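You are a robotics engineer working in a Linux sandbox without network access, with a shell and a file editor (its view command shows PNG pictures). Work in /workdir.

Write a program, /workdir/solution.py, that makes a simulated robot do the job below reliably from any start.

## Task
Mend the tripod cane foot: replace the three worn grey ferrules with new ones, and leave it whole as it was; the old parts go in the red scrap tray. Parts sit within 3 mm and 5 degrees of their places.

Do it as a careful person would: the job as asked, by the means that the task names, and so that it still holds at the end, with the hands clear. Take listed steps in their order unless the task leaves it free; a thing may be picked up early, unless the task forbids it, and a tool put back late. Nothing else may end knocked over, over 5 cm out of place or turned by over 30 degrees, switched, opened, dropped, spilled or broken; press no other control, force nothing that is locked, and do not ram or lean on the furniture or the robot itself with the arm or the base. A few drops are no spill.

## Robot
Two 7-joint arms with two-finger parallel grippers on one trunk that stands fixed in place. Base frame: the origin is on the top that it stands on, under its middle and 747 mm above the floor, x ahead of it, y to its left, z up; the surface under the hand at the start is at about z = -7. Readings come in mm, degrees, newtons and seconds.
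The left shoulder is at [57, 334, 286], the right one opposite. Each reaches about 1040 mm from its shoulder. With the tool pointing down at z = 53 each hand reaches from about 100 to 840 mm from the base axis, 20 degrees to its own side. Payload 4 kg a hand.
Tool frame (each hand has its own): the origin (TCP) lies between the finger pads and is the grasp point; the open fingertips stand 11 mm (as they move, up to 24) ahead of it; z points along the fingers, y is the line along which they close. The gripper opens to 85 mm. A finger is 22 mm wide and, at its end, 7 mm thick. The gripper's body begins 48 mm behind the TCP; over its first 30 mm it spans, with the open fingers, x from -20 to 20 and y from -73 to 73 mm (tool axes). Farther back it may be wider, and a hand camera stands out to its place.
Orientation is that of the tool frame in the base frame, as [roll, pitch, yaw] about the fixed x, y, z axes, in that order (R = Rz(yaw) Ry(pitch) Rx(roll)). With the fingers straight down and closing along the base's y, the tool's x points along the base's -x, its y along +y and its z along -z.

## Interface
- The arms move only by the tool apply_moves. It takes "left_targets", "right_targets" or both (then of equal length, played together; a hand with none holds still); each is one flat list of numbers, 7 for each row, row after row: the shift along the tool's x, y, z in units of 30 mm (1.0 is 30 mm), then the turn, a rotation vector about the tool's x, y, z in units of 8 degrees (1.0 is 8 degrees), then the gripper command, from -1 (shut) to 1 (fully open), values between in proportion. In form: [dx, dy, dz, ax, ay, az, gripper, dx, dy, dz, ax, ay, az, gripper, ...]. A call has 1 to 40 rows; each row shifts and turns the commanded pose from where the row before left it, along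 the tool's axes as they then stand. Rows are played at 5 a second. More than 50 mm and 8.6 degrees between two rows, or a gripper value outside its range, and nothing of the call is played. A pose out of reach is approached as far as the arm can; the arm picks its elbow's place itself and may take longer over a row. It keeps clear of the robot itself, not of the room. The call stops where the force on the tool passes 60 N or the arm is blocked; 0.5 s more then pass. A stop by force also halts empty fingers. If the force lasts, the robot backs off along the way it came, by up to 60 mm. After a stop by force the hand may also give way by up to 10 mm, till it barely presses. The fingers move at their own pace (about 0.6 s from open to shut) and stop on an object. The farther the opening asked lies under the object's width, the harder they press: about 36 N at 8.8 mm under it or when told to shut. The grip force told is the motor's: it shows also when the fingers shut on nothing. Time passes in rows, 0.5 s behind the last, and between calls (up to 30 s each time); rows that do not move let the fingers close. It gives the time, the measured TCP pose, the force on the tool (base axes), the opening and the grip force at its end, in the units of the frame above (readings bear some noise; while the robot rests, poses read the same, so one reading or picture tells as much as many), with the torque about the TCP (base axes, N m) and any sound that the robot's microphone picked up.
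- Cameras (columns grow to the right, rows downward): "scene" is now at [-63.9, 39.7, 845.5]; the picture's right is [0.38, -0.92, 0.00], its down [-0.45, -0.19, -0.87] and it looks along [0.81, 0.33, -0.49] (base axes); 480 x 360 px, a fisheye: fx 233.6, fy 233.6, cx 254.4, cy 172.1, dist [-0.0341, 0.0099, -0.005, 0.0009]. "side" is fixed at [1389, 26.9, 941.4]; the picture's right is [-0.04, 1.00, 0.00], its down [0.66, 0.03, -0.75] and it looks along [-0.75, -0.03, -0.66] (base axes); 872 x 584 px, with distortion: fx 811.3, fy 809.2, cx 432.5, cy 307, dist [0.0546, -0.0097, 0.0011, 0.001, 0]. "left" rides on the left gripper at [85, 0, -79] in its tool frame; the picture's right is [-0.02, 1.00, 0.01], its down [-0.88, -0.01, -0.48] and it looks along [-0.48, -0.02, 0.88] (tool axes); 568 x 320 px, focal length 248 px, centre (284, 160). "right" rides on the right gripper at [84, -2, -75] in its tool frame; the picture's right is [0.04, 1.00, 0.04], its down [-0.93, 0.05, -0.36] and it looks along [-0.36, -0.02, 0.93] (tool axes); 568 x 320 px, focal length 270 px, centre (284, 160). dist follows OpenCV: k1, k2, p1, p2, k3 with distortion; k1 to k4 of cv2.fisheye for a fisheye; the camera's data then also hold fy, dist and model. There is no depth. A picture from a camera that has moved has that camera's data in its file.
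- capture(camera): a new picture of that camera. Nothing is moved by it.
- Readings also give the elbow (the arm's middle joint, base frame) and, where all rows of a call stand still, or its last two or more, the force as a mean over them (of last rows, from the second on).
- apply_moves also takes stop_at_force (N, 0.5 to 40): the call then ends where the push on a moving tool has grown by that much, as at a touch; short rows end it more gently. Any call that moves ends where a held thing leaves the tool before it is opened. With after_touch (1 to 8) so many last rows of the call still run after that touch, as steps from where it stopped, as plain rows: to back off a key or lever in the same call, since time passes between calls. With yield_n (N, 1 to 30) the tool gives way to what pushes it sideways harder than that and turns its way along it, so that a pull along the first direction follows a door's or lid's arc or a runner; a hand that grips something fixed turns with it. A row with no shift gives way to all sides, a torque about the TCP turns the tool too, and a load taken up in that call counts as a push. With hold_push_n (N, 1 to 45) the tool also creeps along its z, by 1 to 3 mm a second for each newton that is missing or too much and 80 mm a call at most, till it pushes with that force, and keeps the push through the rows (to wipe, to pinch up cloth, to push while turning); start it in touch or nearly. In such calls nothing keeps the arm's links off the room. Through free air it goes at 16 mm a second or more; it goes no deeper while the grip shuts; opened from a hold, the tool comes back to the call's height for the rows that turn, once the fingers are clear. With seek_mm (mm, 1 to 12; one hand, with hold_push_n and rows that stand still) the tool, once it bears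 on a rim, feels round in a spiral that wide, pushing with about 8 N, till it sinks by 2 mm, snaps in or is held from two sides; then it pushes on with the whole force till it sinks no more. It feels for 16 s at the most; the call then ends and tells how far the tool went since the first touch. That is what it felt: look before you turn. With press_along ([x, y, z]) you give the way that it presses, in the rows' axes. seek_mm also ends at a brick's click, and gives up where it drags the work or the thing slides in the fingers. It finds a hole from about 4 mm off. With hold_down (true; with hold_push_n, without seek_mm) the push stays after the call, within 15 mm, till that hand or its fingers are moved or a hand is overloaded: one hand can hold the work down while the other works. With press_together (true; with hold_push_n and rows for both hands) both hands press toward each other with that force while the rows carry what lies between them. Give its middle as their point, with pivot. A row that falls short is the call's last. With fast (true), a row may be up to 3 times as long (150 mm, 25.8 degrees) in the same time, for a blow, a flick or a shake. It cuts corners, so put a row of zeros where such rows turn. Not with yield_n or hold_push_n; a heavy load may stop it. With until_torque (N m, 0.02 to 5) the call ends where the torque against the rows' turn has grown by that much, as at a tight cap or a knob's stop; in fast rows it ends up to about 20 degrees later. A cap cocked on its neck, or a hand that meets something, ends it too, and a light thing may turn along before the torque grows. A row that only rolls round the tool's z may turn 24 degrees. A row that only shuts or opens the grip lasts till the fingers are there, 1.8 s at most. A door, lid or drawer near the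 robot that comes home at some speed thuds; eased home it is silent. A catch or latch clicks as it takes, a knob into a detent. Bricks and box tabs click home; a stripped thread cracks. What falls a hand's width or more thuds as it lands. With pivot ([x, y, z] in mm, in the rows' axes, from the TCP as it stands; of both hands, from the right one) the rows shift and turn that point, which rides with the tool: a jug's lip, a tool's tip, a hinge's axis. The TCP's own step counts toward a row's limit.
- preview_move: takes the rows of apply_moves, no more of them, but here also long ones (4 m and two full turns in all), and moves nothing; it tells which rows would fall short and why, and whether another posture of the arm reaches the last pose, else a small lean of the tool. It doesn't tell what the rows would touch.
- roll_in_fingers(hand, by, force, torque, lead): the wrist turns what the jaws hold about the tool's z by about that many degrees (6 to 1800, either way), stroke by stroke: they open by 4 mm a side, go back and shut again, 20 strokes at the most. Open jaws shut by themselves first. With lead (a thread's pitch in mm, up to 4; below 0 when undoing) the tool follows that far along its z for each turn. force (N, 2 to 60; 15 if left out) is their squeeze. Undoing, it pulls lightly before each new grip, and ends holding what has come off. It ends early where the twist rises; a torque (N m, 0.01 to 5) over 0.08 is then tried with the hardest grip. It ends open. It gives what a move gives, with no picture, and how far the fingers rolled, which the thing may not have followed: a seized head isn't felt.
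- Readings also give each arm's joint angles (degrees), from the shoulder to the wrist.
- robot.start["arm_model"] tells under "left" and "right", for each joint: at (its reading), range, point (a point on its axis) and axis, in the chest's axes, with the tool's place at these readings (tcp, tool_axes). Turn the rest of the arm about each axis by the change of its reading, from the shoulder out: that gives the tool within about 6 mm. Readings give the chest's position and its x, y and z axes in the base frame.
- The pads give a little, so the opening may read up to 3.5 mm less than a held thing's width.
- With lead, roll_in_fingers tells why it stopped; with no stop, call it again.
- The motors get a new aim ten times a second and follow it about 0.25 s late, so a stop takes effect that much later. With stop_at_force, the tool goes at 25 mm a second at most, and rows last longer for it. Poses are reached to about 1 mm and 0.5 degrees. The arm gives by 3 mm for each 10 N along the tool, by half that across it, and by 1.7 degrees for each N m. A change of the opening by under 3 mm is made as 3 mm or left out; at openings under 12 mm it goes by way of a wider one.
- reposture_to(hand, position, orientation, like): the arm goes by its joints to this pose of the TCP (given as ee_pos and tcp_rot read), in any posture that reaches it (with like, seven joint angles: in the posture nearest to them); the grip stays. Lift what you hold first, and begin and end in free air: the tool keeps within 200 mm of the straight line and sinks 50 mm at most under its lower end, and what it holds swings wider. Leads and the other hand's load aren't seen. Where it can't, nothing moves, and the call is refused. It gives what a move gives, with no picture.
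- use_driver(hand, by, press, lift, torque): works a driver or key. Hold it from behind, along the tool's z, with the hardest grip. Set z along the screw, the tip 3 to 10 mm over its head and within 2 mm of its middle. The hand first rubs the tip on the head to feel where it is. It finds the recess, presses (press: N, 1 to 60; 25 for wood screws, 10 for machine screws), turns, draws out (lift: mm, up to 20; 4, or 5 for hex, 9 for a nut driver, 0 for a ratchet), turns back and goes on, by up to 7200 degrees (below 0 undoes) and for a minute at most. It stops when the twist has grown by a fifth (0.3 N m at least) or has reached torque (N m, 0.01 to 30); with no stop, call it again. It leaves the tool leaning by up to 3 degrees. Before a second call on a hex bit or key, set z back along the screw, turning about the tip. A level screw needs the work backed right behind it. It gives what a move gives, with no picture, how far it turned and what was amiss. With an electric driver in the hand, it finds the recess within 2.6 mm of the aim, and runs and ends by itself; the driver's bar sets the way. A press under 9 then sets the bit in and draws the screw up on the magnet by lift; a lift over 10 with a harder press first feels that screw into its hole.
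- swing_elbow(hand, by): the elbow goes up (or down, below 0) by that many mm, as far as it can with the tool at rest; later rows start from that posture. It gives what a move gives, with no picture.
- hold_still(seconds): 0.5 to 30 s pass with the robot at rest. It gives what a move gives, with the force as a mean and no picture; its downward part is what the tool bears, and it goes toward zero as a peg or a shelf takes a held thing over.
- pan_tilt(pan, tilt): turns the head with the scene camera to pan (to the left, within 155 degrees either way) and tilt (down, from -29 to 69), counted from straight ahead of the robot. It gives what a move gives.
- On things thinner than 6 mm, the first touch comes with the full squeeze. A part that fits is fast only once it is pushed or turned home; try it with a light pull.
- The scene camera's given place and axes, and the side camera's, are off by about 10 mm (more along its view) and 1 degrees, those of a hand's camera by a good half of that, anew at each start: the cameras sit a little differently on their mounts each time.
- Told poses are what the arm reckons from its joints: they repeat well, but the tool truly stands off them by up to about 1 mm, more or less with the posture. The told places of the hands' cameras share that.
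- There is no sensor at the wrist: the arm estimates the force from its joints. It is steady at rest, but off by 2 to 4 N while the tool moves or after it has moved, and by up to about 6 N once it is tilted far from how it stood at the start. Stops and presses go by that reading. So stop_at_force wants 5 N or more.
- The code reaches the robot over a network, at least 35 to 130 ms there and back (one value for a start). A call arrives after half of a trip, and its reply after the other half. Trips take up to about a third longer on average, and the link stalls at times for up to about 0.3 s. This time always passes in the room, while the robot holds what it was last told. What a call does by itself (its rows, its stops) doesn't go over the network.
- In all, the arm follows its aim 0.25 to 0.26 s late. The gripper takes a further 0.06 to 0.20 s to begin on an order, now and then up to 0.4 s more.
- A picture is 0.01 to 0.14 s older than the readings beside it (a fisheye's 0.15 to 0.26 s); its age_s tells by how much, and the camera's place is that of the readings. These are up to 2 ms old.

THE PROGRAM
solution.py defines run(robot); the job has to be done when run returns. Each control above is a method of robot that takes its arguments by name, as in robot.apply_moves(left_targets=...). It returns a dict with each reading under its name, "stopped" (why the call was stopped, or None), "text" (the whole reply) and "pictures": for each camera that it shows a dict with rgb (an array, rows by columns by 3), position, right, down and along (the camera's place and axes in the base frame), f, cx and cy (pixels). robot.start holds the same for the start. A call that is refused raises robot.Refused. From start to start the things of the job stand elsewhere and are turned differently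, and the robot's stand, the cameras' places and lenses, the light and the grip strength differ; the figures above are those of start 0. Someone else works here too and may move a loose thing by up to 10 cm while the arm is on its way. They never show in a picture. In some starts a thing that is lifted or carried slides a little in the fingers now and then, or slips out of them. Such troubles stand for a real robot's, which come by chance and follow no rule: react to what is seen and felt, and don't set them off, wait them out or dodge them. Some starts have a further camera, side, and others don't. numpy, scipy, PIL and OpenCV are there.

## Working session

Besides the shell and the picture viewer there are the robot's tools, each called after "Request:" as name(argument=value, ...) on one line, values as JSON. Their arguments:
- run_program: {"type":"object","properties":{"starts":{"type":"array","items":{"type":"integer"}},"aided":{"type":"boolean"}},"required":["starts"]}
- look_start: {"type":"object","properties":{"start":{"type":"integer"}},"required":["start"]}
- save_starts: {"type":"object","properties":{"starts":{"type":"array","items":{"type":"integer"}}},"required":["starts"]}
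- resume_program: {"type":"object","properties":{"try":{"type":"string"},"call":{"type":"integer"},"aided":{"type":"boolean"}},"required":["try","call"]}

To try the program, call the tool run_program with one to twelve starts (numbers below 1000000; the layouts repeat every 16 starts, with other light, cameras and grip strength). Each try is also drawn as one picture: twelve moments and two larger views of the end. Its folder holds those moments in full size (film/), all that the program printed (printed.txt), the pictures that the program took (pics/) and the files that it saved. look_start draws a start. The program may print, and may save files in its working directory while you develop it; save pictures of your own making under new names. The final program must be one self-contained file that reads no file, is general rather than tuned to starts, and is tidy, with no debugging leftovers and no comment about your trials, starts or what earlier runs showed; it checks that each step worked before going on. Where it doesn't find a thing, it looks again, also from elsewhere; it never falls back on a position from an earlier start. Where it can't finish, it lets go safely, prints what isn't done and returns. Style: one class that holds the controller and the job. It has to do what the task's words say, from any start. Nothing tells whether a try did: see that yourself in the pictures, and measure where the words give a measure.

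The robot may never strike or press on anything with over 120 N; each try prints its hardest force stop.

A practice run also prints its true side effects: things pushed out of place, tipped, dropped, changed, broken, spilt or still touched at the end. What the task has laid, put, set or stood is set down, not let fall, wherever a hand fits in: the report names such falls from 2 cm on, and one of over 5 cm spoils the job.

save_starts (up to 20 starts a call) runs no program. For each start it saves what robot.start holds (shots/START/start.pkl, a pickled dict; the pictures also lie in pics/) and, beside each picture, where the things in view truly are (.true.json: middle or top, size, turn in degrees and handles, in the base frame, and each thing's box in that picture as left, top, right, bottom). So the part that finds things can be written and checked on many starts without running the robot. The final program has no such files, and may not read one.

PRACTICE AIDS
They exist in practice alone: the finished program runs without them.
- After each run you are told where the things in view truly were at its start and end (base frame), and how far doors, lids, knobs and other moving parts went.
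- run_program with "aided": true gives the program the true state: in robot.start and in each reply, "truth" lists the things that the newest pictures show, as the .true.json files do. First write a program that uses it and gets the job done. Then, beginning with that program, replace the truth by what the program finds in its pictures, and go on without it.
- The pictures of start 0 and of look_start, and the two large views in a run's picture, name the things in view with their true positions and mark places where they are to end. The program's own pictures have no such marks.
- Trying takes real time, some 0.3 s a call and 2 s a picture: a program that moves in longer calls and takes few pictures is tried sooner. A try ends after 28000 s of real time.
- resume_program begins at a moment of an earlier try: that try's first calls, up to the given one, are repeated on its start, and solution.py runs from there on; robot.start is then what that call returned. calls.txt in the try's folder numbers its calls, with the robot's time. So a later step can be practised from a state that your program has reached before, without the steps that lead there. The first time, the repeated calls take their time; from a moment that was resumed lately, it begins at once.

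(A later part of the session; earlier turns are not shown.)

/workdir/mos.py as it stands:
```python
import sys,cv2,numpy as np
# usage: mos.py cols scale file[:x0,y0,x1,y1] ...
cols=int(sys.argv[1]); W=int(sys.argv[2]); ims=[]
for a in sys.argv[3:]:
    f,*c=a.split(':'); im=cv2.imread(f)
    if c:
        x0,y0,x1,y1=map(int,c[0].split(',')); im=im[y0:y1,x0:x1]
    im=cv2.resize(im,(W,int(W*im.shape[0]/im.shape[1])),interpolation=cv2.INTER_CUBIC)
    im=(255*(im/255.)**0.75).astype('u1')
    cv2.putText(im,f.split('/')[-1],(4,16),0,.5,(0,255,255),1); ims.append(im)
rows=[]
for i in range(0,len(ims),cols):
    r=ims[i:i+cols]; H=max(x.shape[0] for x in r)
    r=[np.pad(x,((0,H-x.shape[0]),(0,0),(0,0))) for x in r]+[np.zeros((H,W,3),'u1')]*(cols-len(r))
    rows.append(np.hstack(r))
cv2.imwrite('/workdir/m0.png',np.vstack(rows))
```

Request:
run_program(starts=[8003,8004,8005,8006,8011,8009,8013,8015,8002,8007,8000,8019], aided=false)

```text
start 8003: the program ran to its end; ended at 547 s after 357 calls; force stops 0; side effects: none; picture: runs/029_start8003/film.png
truly, at the start (base frame, mm): new black ferrule middle [678.0, 20.0, 27.0], turned -23.0 degrees; new black ferrule middle [686.0, 138.0, 27.0], turned 102.0 degrees; new black ferrule middle [444.0, 110.0, 27.0], turned 158.0 degrees; worn grey ferrule middle [617.0, -55.0, 97.0], turned 100.0 degrees; worn grey ferrule middle [588.0, 107.0, 97.0], turned 100.0 degrees; worn grey ferrule middle [463.0, 0.0, 97.0], turned 100.0 degrees; scrap top [590.0, -166.0, 13.0], turned -83.0 degrees; muscle stimulator middle [401.0, -382.0, 57.0], turned 10.0 degrees; red scrap tray middle [590.0, -166.0, 24.0], turned -83.0 degrees; suction unit middle [656.0, -335.0, 57.0], turned 10.0 degrees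; tripod cane foot middle [533.0, 13.0, 58.0], turned 100.0 degrees; green lead middle [531.0, -445.0, 12.0]; electrotherapy board middle [545.0, -447.0, 4.0], turned 10.0 degrees; cane repair board middle [556.0, 17.0, 19.0], turned 100.0 degrees; yellow lead middle [538.0, -499.0, 13.0]; black lead middle [570.0, -522.0, 14.0]
truly, at the end (base frame, mm): new black ferrule middle [463.0, 2.0, 97.0], turned -54.0 degrees; new black ferrule middle [617.0, -57.0, 97.0], turned 114.0 degrees; new black ferrule middle [591.0, 105.0, 97.0], turned -172.0 degrees; worn grey ferrule middle [637.0, -146.0, 31.0], turned 67.0 degrees; worn grey ferrule middle [542.0, -157.0, 31.0], turned 130.0 degrees; worn grey ferrule middle [588.0, -153.0, 31.0], turned 161.0 degrees; scrap top [590.0, -166.0, 13.0], turned -83.0 degrees; muscle stimulator middle [401.0, -382.0, 57.0], turned 10.0 degrees; blue shorts middle [468.0, 448.0, 32.0], its own corners (two of the hem, then the upper outer ends) [[520.0, 449.0, 0.0], [492.0, 565.0, 0.0], [383.0, 558.0, 4.0], [385.0, 407.0, 2.0]], the middle of its top edge [436.0, 522.0, 0.0], 19% lying open; green lead middle [531.0, -445.0, 12.0]; electrotherapy board middle [545.0, -447.0, 4.0], turned 10.0 degrees; suction unit middle [656.0, -335.0, 57.0], turned 10.0 degrees; yellow lead middle [538.0, -499.0, 13.0]; black lead middle [570.0, -522.0, 14.0]; red lead middle [559.0, -528.0, 12.0]; green plug middle [319.0, -487.0, 16.0], turned 100.0 degrees
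Done: the new ferrules are fitted and the worn ones are in the scrap tray.

start 8004: the program ran to its end; ended at 602 s after 367 calls; force stops 0; side effects: none; picture: runs/029_start8004/film.png
truly, at the start (base frame, mm): new black ferrule middle [582.0, 155.0, 19.0], turned 71.0 degrees; new black ferrule middle [501.0, 149.0, 19.0], turned 170.0 degrees; new black ferrule middle [385.0, 163.0, 19.0], turned 114.0 degrees; worn grey ferrule middle [533.0, -90.0, 89.0], turned 102.0 degrees; worn grey ferrule middle [499.0, 70.0, 89.0], turned 102.0 degrees; worn grey ferrule middle [377.0, -39.0, 89.0], turned 102.0 degrees; scrap top [487.0, -188.0, 4.0], turned -86.0 degrees; tripod cane foot middle [446.0, -25.0, 49.0], turned 102.0 degrees; red scrap tray middle [487.0, -188.0, 15.0], turned -86.0 degrees; cane repair board middle [470.0, -20.0, 10.0], turned 102.0 degrees; suction unit middle [580.0, -370.0, 49.0], turned 12.0 degrees; muscle stimulator middle [326.0, -424.0, 49.0], turned 12.0 degrees; blue shorts middle [370.0, 408.0, 23.0], its own corners (two of the hem, then the upper outer ends) [[422.0, 411.0, -8.0], [390.0, 526.0, -8.0], [282.0, 516.0, -5.0], [288.0, 365.0, -7.0]], the middle of its top edge [336.0, 481.0, -8.0], 19% lying open; green lead middle [472.0, -486.0, 3.0]; electrotherapy board middle [471.0, -485.0, -5.0], turned 12.0 degrees
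truly, at the end (base frame, mm): new black ferrule middle [377.0, -38.0, 89.0], turned 13.0 degrees; new black ferrule middle [532.0, -92.0, 89.0], turned 153.0 degrees; new black ferrule middle [502.0, 69.0, 89.0], turned 86.0 degrees; worn grey ferrule middle [537.0, -196.0, 23.0], turned 42.0 degrees; worn grey ferrule middle [437.0, -173.0, 23.0], turned 132.0 degrees; worn grey ferrule middle [486.0, -174.0, 23.0], turned 178.0 degrees; scrap top [487.0, -188.0, 4.0], turned -86.0 degrees; suction unit middle [580.0, -370.0, 49.0], turned 12.0 degrees; blue shorts middle [370.0, 408.0, 23.0], its own corners (two of the hem, then the upper outer ends) [[422.0, 411.0, -8.0], [390.0, 526.0, -8.0], [282.0, 516.0, -5.0], [288.0, 365.0, -7.0]], the middle of its top edge [336.0, 481.0, -8.0], 19% lying open; muscle stimulator middle [326.0, -424.0, 49.0], turned 12.0 degrees; green lead middle [472.0, -486.0, 3.0]; yellow lead middle [484.0, -500.0, 4.0]; electrotherapy board middle [471.0, -485.0, -5.0], turned 12.0 degrees; black lead middle [472.0, -537.0, 3.0]; red scrap tray middle [487.0, -188.0, 15.0], turned -86.0 degrees; red lead middle [479.0, -568.0, 3.0]
Setback: a new ferrule is not where it was
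Done: the new ferrules are fitted and the worn ones are in the scrap tray.

start 8005: the program ran to its end; ended at 553 s after 356 calls; force stops 0; side effects: none; picture: runs/029_start8005/film.png
truly, at the start (base frame, mm): new black ferrule middle [598.0, 95.0, 19.0], turned 74.0 degrees; new black ferrule middle [539.0, 182.0, 19.0], turned 41.0 degrees; new black ferrule middle [355.0, 7.0, 19.0], turned 116.0 degrees; worn grey ferrule middle [621.0, -61.0, 89.0], turned 121.0 degrees; worn grey ferrule middle [537.0, 80.0, 89.0], turned 121.0 degrees; worn grey ferrule middle [457.0, -63.0, 89.0], turned 121.0 degrees; scrap top [629.0, -181.0, 5.0], turned 134.0 degrees; tripod cane foot middle [518.0, -27.0, 50.0], turned 121.0 degrees; cane repair board middle [539.0, -14.0, 11.0], turned 121.0 degrees; red scrap tray middle [629.0, -181.0, 16.0], turned 134.0 degrees; blue shorts middle [306.0, 359.0, 24.0], its own corners (two of the hem, then the upper outer ends) [[354.0, 378.0, -8.0], [288.0, 477.0, -8.0], [188.0, 433.0, -4.0], [242.0, 291.0, -6.0]], the middle of its top edge [250.0, 417.0, -8.0], 19% lying open; muscle stimulator middle [531.0, -443.0, 49.0], turned 31.0 degrees; suction unit middle [755.0, -310.0, 49.0], turned 31.0 degrees
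truly, at the end (base frame, mm): new black ferrule middle [536.0, 80.0, 89.0], turned 103.0 degrees; new black ferrule middle [622.0, -60.0, 89.0], turned 45.0 degrees; new black ferrule middle [458.0, -64.0, 89.0], turned 87.0 degrees; worn grey ferrule middle [671.0, -154.0, 23.0], turned 107.0 degrees; worn grey ferrule middle [584.0, -202.0, 23.0], turned 167.0 degrees; worn grey ferrule middle [619.0, -168.0, 23.0], turned 31.0 degrees; scrap top [629.0, -181.0, 5.0], turned 134.0 degrees; muscle stimulator middle [531.0, -443.0, 49.0], turned 31.0 degrees; blue shorts middle [306.0, 359.0, 24.0], its own corners (two of the hem, then the upper outer ends) [[354.0, 378.0, -8.0], [288.0, 477.0, -8.0], [188.0, 433.0, -4.0], [242.0, 291.0, -6.0]], the middle of its top edge [250.0, 417.0, -8.0], 19% lying open; yellow plug middle [506.0, -599.0, 8.0], turned 113.0 degrees; red scrap tray middle [629.0, -181.0, 16.0], turned 134.0 degrees; electrotherapy board middle [689.0, -454.0, -4.0], turned 31.0 degrees; yellow lead middle [691.0, -483.0, 4.0]; black plug middle [523.0, -622.0, 8.0], turned -58.0 degrees; suction unit middle [755.0, -310.0, 49.0], turned 31.0 degrees; green lead middle [710.0, -489.0, 7.0]
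Done: the new ferrules are fitted and the worn ones are in the scrap tray.

start 8006: the program ran to its end; ended at 125 s after 75 calls; force stops 0; side effects: none; picture: runs/029_start8006/film.png
truly, at the start (base frame, mm): new black ferrule middle [620.0, 105.0, 27.0], turned -30.0 degrees; new black ferrule middle [502.0, 128.0, 27.0], turned -21.0 degrees; new black ferrule middle [401.0, 133.0, 27.0], turned -130.0 degrees; worn grey ferrule middle [619.0, -120.0, 97.0], turned 95.0 degrees; worn grey ferrule middle [604.0, 44.0, 97.0], turned 95.0 degrees; worn grey ferrule middle [470.0, -50.0, 97.0], turned 95.0 degrees; scrap top [578.0, -231.0, 12.0], turned 102.0 degrees; tripod cane foot middle [540.0, -44.0, 57.0], turned 95.0 degrees; blue shorts middle [517.0, 395.0, 31.0], its own corners (two of the hem, then the upper outer ends) [[568.0, 391.0, 0.0], [551.0, 509.0, 0.0], [442.0, 513.0, 3.0], [430.0, 362.0, 1.0]], the middle of its top edge [492.0, 472.0, 0.0], 19% lying open; red scrap tray middle [578.0, -231.0, 23.0], turned 102.0 degrees; muscle stimulator middle [372.0, -425.0, 57.0], turned 5.0 degrees; cane repair board middle [565.0, -42.0, 18.0], turned 95.0 degrees; suction unit middle [631.0, -403.0, 57.0], turned 5.0 degrees
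truly, at the end (base frame, mm): new black ferrule middle [620.0, 105.0, 27.0], turned -30.0 degrees; new black ferrule middle [502.0, 128.0, 27.0], turned -21.0 degrees; new black ferrule middle [401.0, 133.0, 27.0], turned -130.0 degrees; worn grey ferrule middle [619.0, -120.0, 97.0], turned 95.0 degrees; worn grey ferrule middle [604.0, 44.0, 97.0], turned 95.0 degrees; worn grey ferrule middle [470.0, -50.0, 97.0], turned 95.0 degrees; scrap top [578.0, -231.0, 12.0], turned 102.0 degrees; muscle stimulator middle [372.0, -425.0, 57.0], turned 5.0 degrees; blue shorts middle [517.0, 395.0, 31.0], its own corners (two of the hem, then the upper outer ends) [[568.0, 391.0, 0.0], [551.0, 509.0, 0.0], [442.0, 513.0, 3.0], [430.0, 362.0, 1.0]], the middle of its top edge [492.0, 472.0, 0.0], 19% lying open; suction unit middle [631.0, -403.0, 57.0], turned 5.0 degrees; green lead middle [514.0, -511.0, 11.0]; electrotherapy board middle [510.0, -504.0, 3.0], turned 5.0 degrees; red scrap tray middle [578.0, -231.0, 23.0], turned 102.0 degrees; yellow lead middle [505.0, -539.0, 11.0]; black lead middle [515.0, -574.0, 11.0]; green plug middle [293.0, -503.0, 15.0], turned 70.0 degrees
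Setback: the worn ferrules were not seen from enough sides
Setback: the worn ferrules were not seen from enough sides
Setback: the worn ferrules were not seen from enough sides
Not done: 3 of the legs lack a new ferrule that is pressed home; 3 of the worn ferrules are not in the scrap tray

start 8011: the program ran to its end; ended at 603 s after 381 calls; force stops 0; side effects: none; picture: runs/029_start8011/film.png
truly, at the start (base frame, mm): new black ferrule middle [700.0, 115.0, 23.0], turned 144.0 degrees; new black ferrule middle [666.0, 54.0, 23.0], turned 138.0 degrees; new black ferrule middle [428.0, 212.0, 23.0], turned -64.0 degrees; worn grey ferrule middle [590.0, -56.0, 93.0], turned 86.0 degrees; worn grey ferrule middle [601.0, 107.0, 93.0], turned 86.0 degrees; worn grey ferrule middle [454.0, 36.0, 93.0], turned 86.0 degrees; scrap top [506.0, -151.0, 8.0], turned -94.0 degrees; tripod cane foot middle [525.0, 31.0, 53.0], turned 86.0 degrees; red scrap tray middle [506.0, -151.0, 19.0], turned -94.0 degrees; muscle stimulator middle [298.0, -319.0, 53.0], turned -4.0 degrees; suction unit middle [558.0, -338.0, 53.0], turned -4.0 degrees; cane repair board middle [549.0, 29.0, 14.0], turned 86.0 degrees; green lead middle [422.0, -416.0, 7.0]; electrotherapy board middle [421.0, -418.0, -1.0], turned -4.0 degrees; yellow lead middle [408.0, -456.0, 7.0]; blue shorts middle [571.0, 468.0, 27.0], its own corners (two of the hem, then the upper outer ends) [[621.0, 456.0, -4.0], [623.0, 575.0, -4.0], [516.0, 596.0, -1.0], [480.0, 449.0, -3.0]], the middle of its top edge [558.0, 548.0, -4.0], 19% lying open
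truly, at the end (base frame, mm): new black ferrule middle [456.0, 38.0, 93.0], turned 108.0 degrees; new black ferrule middle [590.0, -56.0, 93.0], turned 125.0 degrees; new black ferrule middle [604.0, 108.0, 93.0], turned -2.0 degrees; worn grey ferrule middle [555.0, -134.0, 27.0], turned 35.0 degrees; worn grey ferrule middle [461.0, -130.0, 27.0], turned 115.0 degrees; worn grey ferrule middle [509.0, -131.0, 27.0], turned 55.0 degrees; scrap top [508.0, -149.0, 8.0], turned -94.0 degrees; suction unit middle [558.0, -338.0, 53.0], turned -4.0 degrees; green lead middle [422.0, -416.0, 7.0]; electrotherapy board middle [421.0, -418.0, -1.0], turned -4.0 degrees; yellow lead middle [408.0, -456.0, 7.0]; blue shorts middle [571.0, 468.0, 27.0], its own corners (two of the hem, then the upper outer ends) [[621.0, 456.0, -4.0], [623.0, 575.0, -4.0], [516.0, 596.0, -1.0], [480.0, 449.0, -3.0]], the middle of its top edge [558.0, 548.0, -4.0], 19% lying open; muscle stimulator middle [298.0, -319.0, 53.0], turned -4.0 degrees; black lead middle [419.0, -486.0, 13.0]; red lead middle [419.0, -499.0, 8.0]; blue lead middle [413.0, -540.0, 7.0]
Setback: a new ferrule is not where it was
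Done: the new ferrules are fitted and the worn ones are in the scrap tray.

start 8009: the program ran to its end; ended at 501 s after 305 calls; force stops 0; side effects: none; picture: runs/029_start8009/film.png
truly, at the start (base frame, mm): new black ferrule middle [733.0, -44.0, 12.0], turned -135.0 degrees; new black ferrule middle [746.0, 70.0, 12.0], turned -83.0 degrees; new black ferrule middle [507.0, 217.0, 22.0], turned 45.0 degrees; worn grey ferrule middle [608.0, -127.0, 92.0], turned 86.0 degrees; worn grey ferrule middle [621.0, 37.0, 92.0], turned 86.0 degrees; worn grey ferrule middle [473.0, -34.0, 92.0], turned 86.0 degrees; scrap top [553.0, -227.0, 8.0], turned 74.0 degrees; red scrap tray middle [553.0, -227.0, 19.0], turned 74.0 degrees; suction unit middle [574.0, -408.0, 52.0], turned -4.0 degrees; tripod cane foot middle [543.0, -39.0, 53.0], turned 86.0 degrees; muscle stimulator middle [314.0, -387.0, 52.0], turned -4.0 degrees; cane repair board middle [567.0, -41.0, 14.0], turned 86.0 degrees; electrotherapy board middle [437.0, -487.0, -1.0], turned -4.0 degrees; green lead middle [430.0, -499.0, 6.0]; yellow lead middle [424.0, -518.0, 6.0]; black lead middle [419.0, -542.0, 8.0]
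truly, at the end (base frame, mm): new black ferrule middle [474.0, -32.0, 92.0], turned -105.0 degrees; new black ferrule middle [622.0, 38.0, 92.0], turned -97.0 degrees; new black ferrule middle [608.0, -126.0, 92.0], turned 30.0 degrees; worn grey ferrule middle [504.0, -225.0, 26.0], turned -174.0 degrees; worn grey ferrule middle [595.0, -252.0, 26.0], turned 100.0 degrees; worn grey ferrule middle [550.0, -239.0, 26.0], turned 41.0 degrees; scrap top [554.0, -226.0, 8.0], turned 74.0 degrees; suction unit middle [574.0, -408.0, 52.0], turned -4.0 degrees; muscle stimulator middle [314.0, -387.0, 52.0], turned -4.0 degrees; blue shorts middle [593.0, 398.0, 26.0], its own corners (two of the hem, then the upper outer ends) [[643.0, 385.0, -5.0], [645.0, 505.0, -5.0], [539.0, 526.0, -2.0], [501.0, 379.0, -3.0]], the middle of its top edge [580.0, 478.0, -5.0], 19% lying open; green lead middle [430.0, -499.0, 6.0]; electrotherapy board middle [437.0, -487.0, -1.0], turned -4.0 degrees; yellow lead middle [424.0, -518.0, 6.0]; red scrap tray middle [555.0, -226.0, 19.0], turned 74.0 degrees; black lead middle [419.0, -542.0, 8.0]; red lead middle [430.0, -578.0, 6.0]
Done: the new ferrules are fitted and the worn ones are in the scrap tray.

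start 8013: the program ran to its end; ended at 631 s after 388 calls; force stops 0; side effects: none; picture: runs/029_start8013/film.png
truly, at the start (base frame, mm): new black ferrule middle [616.0, -100.0, 23.0], turned 174.0 degrees; new black ferrule middle [595.0, 44.0, 23.0], turned -70.0 degrees; new black ferrule middle [343.0, 171.0, 23.0], turned 108.0 degrees; worn grey ferrule middle [548.0, -79.0, 93.0], turned 98.0 degrees; worn grey ferrule middle [525.0, 83.0, 93.0], turned 98.0 degrees; worn grey ferrule middle [396.0, -18.0, 93.0], turned 98.0 degrees; scrap top [488.0, -196.0, 8.0], turned -85.0 degrees; red scrap tray middle [488.0, -196.0, 19.0], turned -85.0 degrees; suction unit middle [575.0, -361.0, 53.0], turned 8.0 degrees; tripod cane foot middle [466.0, -8.0, 53.0], turned 98.0 degrees; muscle stimulator middle [318.0, -397.0, 53.0], turned 8.0 degrees; cane repair board middle [490.0, -4.0, 14.0], turned 98.0 degrees; electrotherapy board middle [459.0, -468.0, -1.0], turned 8.0 degrees; green lead middle [459.0, -485.0, 8.0]; yellow lead middle [472.0, -511.0, 7.0]; blue shorts middle [419.0, 430.0, 27.0], its own corners (two of the hem, then the upper outer ends) [[471.0, 428.0, -4.0], [448.0, 546.0, -4.0], [339.0, 543.0, -1.0], [334.0, 392.0, -3.0]], the middle of its top edge [390.0, 505.0, -4.0], 19% lying open
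truly, at the end (base frame, mm): new black ferrule middle [549.0, -78.0, 93.0], turned 86.0 degrees; new black ferrule middle [528.0, 84.0, 93.0], turned -115.0 degrees; new black ferrule middle [398.0, -16.0, 93.0], turned 94.0 degrees; worn grey ferrule middle [535.0, -171.0, 27.0], turned 7.0 degrees; worn grey ferrule middle [439.0, -184.0, 27.0], turned 128.0 degrees; worn grey ferrule middle [488.0, -176.0, 27.0], turned 166.0 degrees; scrap top [489.0, -194.0, 8.0], turned -85.0 degrees; suction unit middle [575.0, -361.0, 53.0], turned 8.0 degrees; blue shorts middle [419.0, 430.0, 27.0], its own corners (two of the hem, then the upper outer ends) [[471.0, 428.0, -4.0], [448.0, 546.0, -4.0], [339.0, 543.0, -1.0], [334.0, 392.0, -3.0]], the middle of its top edge [390.0, 505.0, -4.0], 19% lying open; muscle stimulator middle [318.0, -397.0, 53.0], turned 8.0 degrees; green lead middle [459.0, -485.0, 8.0]; electrotherapy board middle [459.0, -468.0, -1.0], turned 8.0 degrees; yellow lead middle [472.0, -511.0, 7.0]; red scrap tray middle [489.0, -194.0, 19.0], turned -85.0 degrees; black lead middle [474.0, -549.0, 8.0]; red lead middle [472.0, -559.0, 7.0]
Setback: stopped in row 8 (right hand): the held thing left the tool; the commanded pose is now the measured one
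Done: the new ferrules are fitted and the worn ones are in the scrap tray.

start 8015: the program ran to its end; ended at 564 s after 359 calls; force stops 0; side effects: none; picture: runs/029_start8015/film.png
truly, at the start (base frame, mm): new black ferrule middle [601.0, -47.0, 20.0], turned -123.0 degrees; new black ferrule middle [415.0, 204.0, 20.0], turned -48.0 degrees; new black ferrule middle [544.0, 250.0, 20.0], turned 101.0 degrees; worn grey ferrule middle [520.0, -90.0, 90.0], turned 99.0 degrees; worn grey ferrule middle [494.0, 72.0, 90.0], turned 99.0 degrees; worn grey ferrule middle [366.0, -31.0, 90.0], turned 99.0 degrees; scrap top [472.0, -205.0, 5.0], turned -71.0 degrees; tripod cane foot middle [436.0, -20.0, 50.0], turned 99.0 degrees; red scrap tray middle [472.0, -205.0, 16.0], turned -71.0 degrees; cane repair board middle [460.0, -16.0, 11.0], turned 99.0 degrees; blue shorts middle [382.0, 417.0, 24.0], its own corners (two of the hem, then the upper outer ends) [[434.0, 416.0, -7.0], [409.0, 533.0, -7.0], [300.0, 529.0, -4.0], [298.0, 377.0, -6.0]], the middle of its top edge [352.0, 491.0, -7.0], 19% lying open; muscle stimulator middle [295.0, -412.0, 50.0], turned 9.0 degrees
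truly, at the end (base frame, mm): new black ferrule middle [522.0, -90.0, 90.0], turned -122.0 degrees; new black ferrule middle [368.0, -34.0, 90.0], turned -48.0 degrees; new black ferrule middle [494.0, 71.0, 90.0], turned 118.0 degrees; worn grey ferrule middle [515.0, -173.0, 24.0], turned 41.0 degrees; worn grey ferrule middle [418.0, -204.0, 24.0], turned -143.0 degrees; worn grey ferrule middle [470.0, -189.0, 24.0], turned -170.0 degrees; scrap top [473.0, -206.0, 5.0], turned -71.0 degrees; suction unit middle [552.0, -371.0, 50.0], turned 9.0 degrees; blue shorts middle [382.0, 417.0, 24.0], its own corners (two of the hem, then the upper outer ends) [[434.0, 416.0, -7.0], [409.0, 533.0, -7.0], [300.0, 529.0, -4.0], [298.0, 377.0, -6.0]], the middle of its top edge [352.0, 491.0, -7.0], 19% lying open; muscle stimulator middle [295.0, -412.0, 50.0], turned 9.0 degrees; green lead middle [429.0, -492.0, 6.0]; electrotherapy board middle [438.0, -480.0, -4.0], turned 9.0 degrees; yellow lead middle [436.0, -510.0, 6.0]; green plug middle [597.0, -450.0, 8.0], turned 81.0 degrees; red scrap tray middle [473.0, -206.0, 16.0], turned -71.0 degrees; yellow plug middle [631.0, -433.0, 9.0], turned 44.0 degrees
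Setback: a new ferrule is not where it was
Done: the new ferrules are fitted and the worn ones are in the scrap tray.

start 8002: the program ran to its end; ended at 539 s after 337 calls; force stops 0; side effects: none; picture: runs/029_start8002/film.png
truly, at the start (base frame, mm): new black ferrule middle [591.0, 38.0, 22.0], turned -86.0 degrees; new black ferrule middle [612.0, 143.0, 22.0], turned -34.0 degrees; new black ferrule middle [522.0, 208.0, 22.0], turned -110.0 degrees; worn grey ferrule middle [546.0, -115.0, 92.0], turned 94.0 degrees; worn grey ferrule middle [534.0, 48.0, 92.0], turned 94.0 degrees; worn grey ferrule middle [398.0, -43.0, 92.0], turned 94.0 degrees; scrap top [487.0, -210.0, 8.0], turned -93.0 degrees; blue shorts middle [453.0, 401.0, 27.0], its own corners (two of the hem, then the upper outer ends) [[504.0, 396.0, -5.0], [489.0, 515.0, -5.0], [380.0, 520.0, -1.0], [365.0, 369.0, -3.0]], the middle of its top edge [429.0, 478.0, -5.0], 19% lying open; tripod cane foot middle [469.0, -38.0, 53.0], turned 94.0 degrees; red scrap tray middle [487.0, -210.0, 19.0], turned -93.0 degrees; cane repair board middle [493.0, -37.0, 14.0], turned 94.0 degrees; suction unit middle [554.0, -398.0, 52.0], turned 4.0 degrees; muscle stimulator middle [294.0, -417.0, 52.0], turned 4.0 degrees
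truly, at the end (base frame, mm): new black ferrule middle [534.0, 47.0, 92.0], turned -111.0 degrees; new black ferrule middle [547.0, -117.0, 92.0], turned -42.0 degrees; new black ferrule middle [399.0, -47.0, 92.0], turned -90.0 degrees; worn grey ferrule middle [536.0, -223.0, 26.0], turned 169.0 degrees; worn grey ferrule middle [440.0, -190.0, 26.0], turned 111.0 degrees; worn grey ferrule middle [489.0, -222.0, 26.0], turned 49.0 degrees; scrap top [488.0, -211.0, 8.0], turned -93.0 degrees; suction unit middle [554.0, -398.0, 52.0], turned 4.0 degrees; blue shorts middle [453.0, 401.0, 27.0], its own corners (two of the hem, then the upper outer ends) [[504.0, 396.0, -5.0], [489.0, 515.0, -5.0], [380.0, 520.0, -1.0], [365.0, 369.0, -3.0]], the middle of its top edge [429.0, 478.0, -5.0], 19% lying open; muscle stimulator middle [294.0, -417.0, 52.0], turned 4.0 degrees; green lead middle [435.0, -504.0, 7.0]; electrotherapy board middle [430.0, -497.0, -1.0], turned 4.0 degrees; red scrap tray middle [488.0, -211.0, 19.0], turned -93.0 degrees; yellow lead middle [418.0, -532.0, 7.0]; black lead middle [429.0, -580.0, 9.0]; green plug middle [661.0, -480.0, 11.0], turned -81.0 degrees
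Done: the new ferrules are fitted and the worn ones are in the scrap tray.

start 8007: the program ran to its end; ended at 523 s after 330 calls; force stops 0; side effects: none; picture: runs/029_start8007/film.png
truly, at the start (base frame, mm): new black ferrule middle [612.0, -37.0, 24.0], turned 96.0 degrees; new black ferrule middle [485.0, 184.0, 24.0], turned -114.0 degrees; new black ferrule middle [377.0, 142.0, 24.0], turned 83.0 degrees; worn grey ferrule middle [550.0, -130.0, 94.0], turned 95.0 degrees; worn grey ferrule middle [535.0, 34.0, 94.0], turned 95.0 degrees; worn grey ferrule middle [401.0, -61.0, 94.0], turned 95.0 degrees; scrap top [486.0, -230.0, 9.0], turned -83.0 degrees; tripod cane foot middle [472.0, -54.0, 54.0], turned 95.0 degrees; red scrap tray middle [486.0, -230.0, 20.0], turned -83.0 degrees; cane repair board middle [496.0, -52.0, 15.0], turned 95.0 degrees; suction unit middle [563.0, -412.0, 54.0], turned 5.0 degrees; muscle stimulator middle [305.0, -436.0, 54.0], turned 5.0 degrees; blue shorts middle [447.0, 385.0, 28.0], its own corners (two of the hem, then the upper outer ends) [[498.0, 381.0, -4.0], [481.0, 499.0, -4.0], [372.0, 502.0, 0.0], [360.0, 351.0, -2.0]], the middle of its top edge [421.0, 461.0, -4.0], 19% lying open
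truly, at the end (base frame, mm): new black ferrule middle [551.0, -129.0, 94.0], turned 96.0 degrees; new black ferrule middle [402.0, -59.0, 94.0], turned -129.0 degrees; new black ferrule middle [537.0, 35.0, 94.0], turned 57.0 degrees; worn grey ferrule middle [537.0, -234.0, 28.0], turned 35.0 degrees; worn grey ferrule middle [439.0, -218.0, 28.0], turned 125.0 degrees; worn grey ferrule middle [486.0, -208.0, 28.0], turned 5.0 degrees; scrap top [486.0, -230.0, 9.0], turned -83.0 degrees; suction unit middle [563.0, -412.0, 54.0], turned 5.0 degrees; blue shorts middle [447.0, 385.0, 28.0], its own corners (two of the hem, then the upper outer ends) [[498.0, 381.0, -4.0], [481.0, 499.0, -4.0], [372.0, 502.0, 0.0], [360.0, 351.0, -2.0]], the middle of its top edge [421.0, 461.0, -4.0], 19% lying open; muscle stimulator middle [305.0, -436.0, 54.0], turned 5.0 degrees; red scrap tray middle [486.0, -230.0, 20.0], turned -83.0 degrees; green lead middle [447.0, -523.0, 8.0]; electrotherapy board middle [442.0, -514.0, 0.0], turned 5.0 degrees; yellow lead middle [451.0, -549.0, 8.0]; black lead middle [438.0, -578.0, 8.0]; green plug middle [670.0, -491.0, 12.0], turned 99.0 degrees
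Done: the new ferrules are fitted and the worn ones are in the scrap tray.

start 8000: the program ran to its end; ended at 511 s after 329 calls; force stops 0; side effects: none; picture: runs/029_start8000/film.png
truly, at the start (base frame, mm): new black ferrule middle [698.0, 190.0, 21.0], turned -128.0 degrees; new black ferrule middle [708.0, 73.0, 21.0], turned 115.0 degrees; new black ferrule middle [504.0, 135.0, 21.0], turned 67.0 degrees; worn grey ferrule middle [617.0, -87.0, 91.0], turned 92.0 degrees; worn grey ferrule middle [612.0, 77.0, 91.0], turned 92.0 degrees; worn grey ferrule middle [473.0, -9.0, 91.0], turned 92.0 degrees; scrap top [607.0, -198.0, 7.0], turned -97.0 degrees; muscle stimulator middle [353.0, -378.0, 51.0], turned 2.0 degrees; tripod cane foot middle [543.0, -7.0, 52.0], turned 92.0 degrees
truly, at the end (base frame, mm): new black ferrule middle [615.0, -89.0, 91.0], turned -138.0 degrees; new black ferrule middle [615.0, 75.0, 91.0], turned 82.0 degrees; new black ferrule middle [473.0, -7.0, 91.0], turned 53.0 degrees; worn grey ferrule middle [655.0, -189.0, 25.0], turned 45.0 degrees; worn grey ferrule middle [556.0, -206.0, 25.0], turned 136.0 degrees; worn grey ferrule middle [606.0, -184.0, 25.0], turned 122.0 degrees; scrap top [607.0, -198.0, 7.0], turned -97.0 degrees; muscle stimulator middle [353.0, -378.0, 51.0], turned 2.0 degrees; suction unit middle [613.0, -370.0, 51.0], turned 2.0 degrees; blue shorts middle [546.0, 433.0, 25.0], its own corners (two of the hem, then the upper outer ends) [[597.0, 426.0, -6.0], [587.0, 545.0, -6.0], [478.0, 555.0, -2.0], [457.0, 405.0, -4.0]], the middle of its top edge [525.0, 511.0, -6.0], 19% lying open; electrotherapy board middle [486.0, -464.0, -2.0], turned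 2.0 degrees; yellow lead middle [487.0, -503.0, 5.0]; black lead middle [478.0, -519.0, 8.0]; green lead middle [479.0, -523.0, 9.0]; red lead middle [488.0, -544.0, 5.0]; green plug middle [284.0, -459.0, 10.0], turned 26.0 degrees
Done: the new ferrules are fitted and the worn ones are in the scrap tray.

start 8019: the program ran to its end; ended at 525 s after 326 calls; force stops 0; side effects: none; picture: runs/029_start8019/film.png
truly, at the start (base frame, mm): new black ferrule middle [678.0, 20.0, 27.0], turned -23.0 degrees; new black ferrule middle [686.0, 139.0, 27.0], turned 102.0 degrees; new black ferrule middle [444.0, 110.0, 27.0], turned 158.0 degrees; worn grey ferrule middle [617.0, -55.0, 97.0], turned 100.0 degrees; worn grey ferrule middle [588.0, 107.0, 97.0], turned 100.0 degrees; worn grey ferrule middle [463.0, 1.0, 97.0], turned 100.0 degrees; scrap top [590.0, -166.0, 13.0], turned -83.0 degrees; muscle stimulator middle [401.0, -382.0, 57.0], turned 10.0 degrees; tripod cane foot middle [533.0, 13.0, 58.0], turned 100.0 degrees; red scrap tray middle [590.0, -166.0, 24.0], turned -83.0 degrees; blue shorts middle [468.0, 448.0, 32.0], its own corners (two of the hem, then the upper outer ends) [[520.0, 449.0, 0.0], [492.0, 565.0, 0.0], [383.0, 559.0, 4.0], [385.0, 407.0, 2.0]], the middle of its top edge [436.0, 522.0, 0.0], 19% lying open; suction unit middle [657.0, -335.0, 57.0], turned 10.0 degrees; cane repair board middle [556.0, 18.0, 19.0], turned 100.0 degrees
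truly, at the end (base frame, mm): new black ferrule middle [463.0, 0.0, 97.0], turned -51.0 degrees; new black ferrule middle [617.0, -57.0, 97.0], turned 119.0 degrees; new black ferrule middle [589.0, 105.0, 97.0], turned -170.0 degrees; worn grey ferrule middle [635.0, -145.0, 31.0], turned 69.0 degrees; worn grey ferrule middle [540.0, -157.0, 31.0], turned 131.0 degrees; worn grey ferrule middle [588.0, -152.0, 31.0], turned 161.0 degrees; scrap top [591.0, -166.0, 13.0], turned -83.0 degrees; muscle stimulator middle [401.0, -382.0, 57.0], turned 10.0 degrees; blue shorts middle [468.0, 448.0, 32.0], its own corners (two of the hem, then the upper outer ends) [[520.0, 449.0, 0.0], [492.0, 565.0, 0.0], [383.0, 559.0, 4.0], [385.0, 407.0, 2.0]], the middle of its top edge [436.0, 522.0, 0.0], 19% lying open; green lead middle [532.0, -444.0, 12.0]; electrotherapy board middle [545.0, -447.0, 4.0], turned 10.0 degrees; suction unit middle [657.0, -335.0, 57.0], turned 10.0 degrees; yellow lead middle [538.0, -498.0, 13.0]; black lead middle [569.0, -522.0, 14.0]; red lead middle [560.0, -528.0, 12.0]; green plug middle [319.0, -487.0, 16.0], turned 100.0 degrees
Done: the new ferrules are fitted and the worn ones are in the scrap tray.
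```

```bash
cd /workdir/runs/029_start8006/pics; ls *.png | tr '\n' ' '; python3 /workdir/mos.py 3 440 $(ls *.png | sed -n 7,15p)
```

```text
000_left.png 000_right.png 000_scene.png 000_side.png 001_left.png 002_right.png 008_left.png 011_left.png 013_left.png 015_left.png 020_left.png 024_right.png 028_right.png 030_right.png 033_right.png 037_left.png 040_left.png 043_left.png 045_left.png 050_left.png 054_right.png 057_right.png 060_right.png 062_right.png 066_left.png 070_left.png 072_left.png 075_left.png 080_left.png 085_right.png 087_right.png 089_right.png 092_right.png 
```

View /workdir/m0.png

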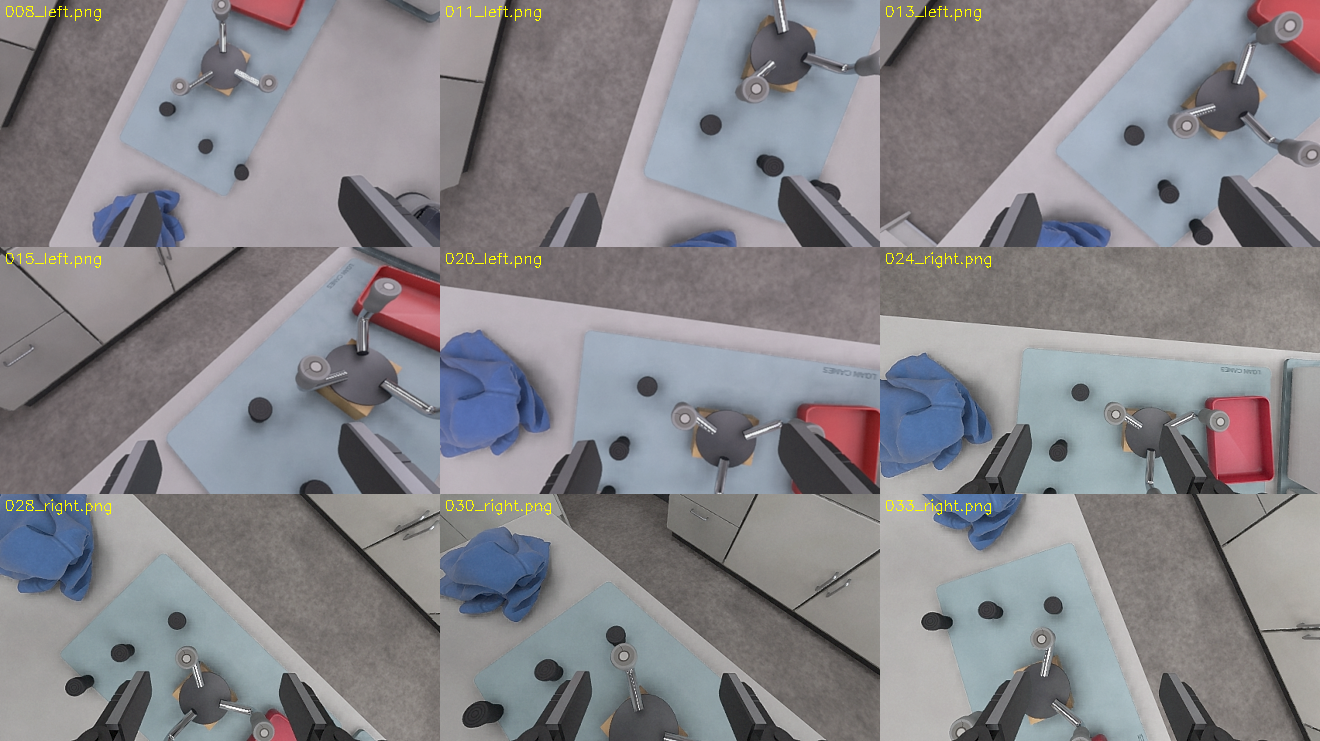

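```bash
cd /workdir; ls; ls src src/old; wc -l src/*.py; cat src/mk.sh; cat src/ed.py
```

```text
__pycache__
arm.py
caps.py
e1.py
e2.py
e3.py
e4.py
e5.py
e6.py
e7.py
e8.py
grid.py
last.sh
lay.py
lg.sh
lib.py
m0.png
m1.png
m2.png
mos.py
ov.py
pics
runs
shots
show.py
sl.py
solution.py
src
start0
summ.py
src:
a_head.py
b_ctrl.py
c_plan.py
d_aid.py
d_see.py
e_job.py
ed.py
mk.sh
mkres.py
off.py
old
t1.py
t10.py
t11.py
t12.py
t13.py
t2.py
t3.py
t4.py
t5.py
t6.py
t7.py
t8.py
t9.py
t_plan.py
x1.py
x2.py
z_dev.py
z_drop.py
z_one.py

src/old:
a_head.py
b_ctrl.py
c_plan.py
clean_024.py
clean_029.py
d_aid.py
d_see.py
e_job.py
mkres.py
off.py
r023
t1.py
t2.py
t3.py
t_plan.py
v18
x1.py
z_dev.py
  122 src/a_head.py
  160 src/b_ctrl.py
  294 src/c_plan.py
   72 src/d_aid.py
  372 src/d_see.py
  363 src/e_job.py
    8 src/ed.py
    5 src/mkres.py
   39 src/off.py
   22 src/t1.py
   23 src/t10.py
   24 src/t11.py
   22 src/t12.py
   21 src/t13.py
   18 src/t2.py
   10 src/t3.py
   11 src/t4.py
   13 src/t5.py
    8 src/t6.py
   24 src/t7.py
   28 src/t8.py
    6 src/t9.py
   27 src/t_plan.py
   12 src/x1.py
    7 src/x2.py
   52 src/z_dev.py
    1 src/z_drop.py
    4 src/z_one.py
 1768 total
cd /workdir/src; cat a_head.py b_ctrl.py c_plan.py d_see.py e_job.py $1 > ../solution.py; python3 -m py_compile ../solution.py; wc -l ../solution.py
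class F:
    def __init__(s,n): s.n=n; s.t=open(n).read()
    def __enter__(s): return s
    def __exit__(s,*e):
        if e[0] is None: open(s.n,'w').write(s.t)
    def sub(s,a,b):
        assert s.t.count(a)==1,(s.t.count(a),a); s.t=s.t.replace(a,b)
    def between(s,a,b,new): s.t=s.t[:s.t.index(a)]+new+s.t[s.t.index(b):]
```

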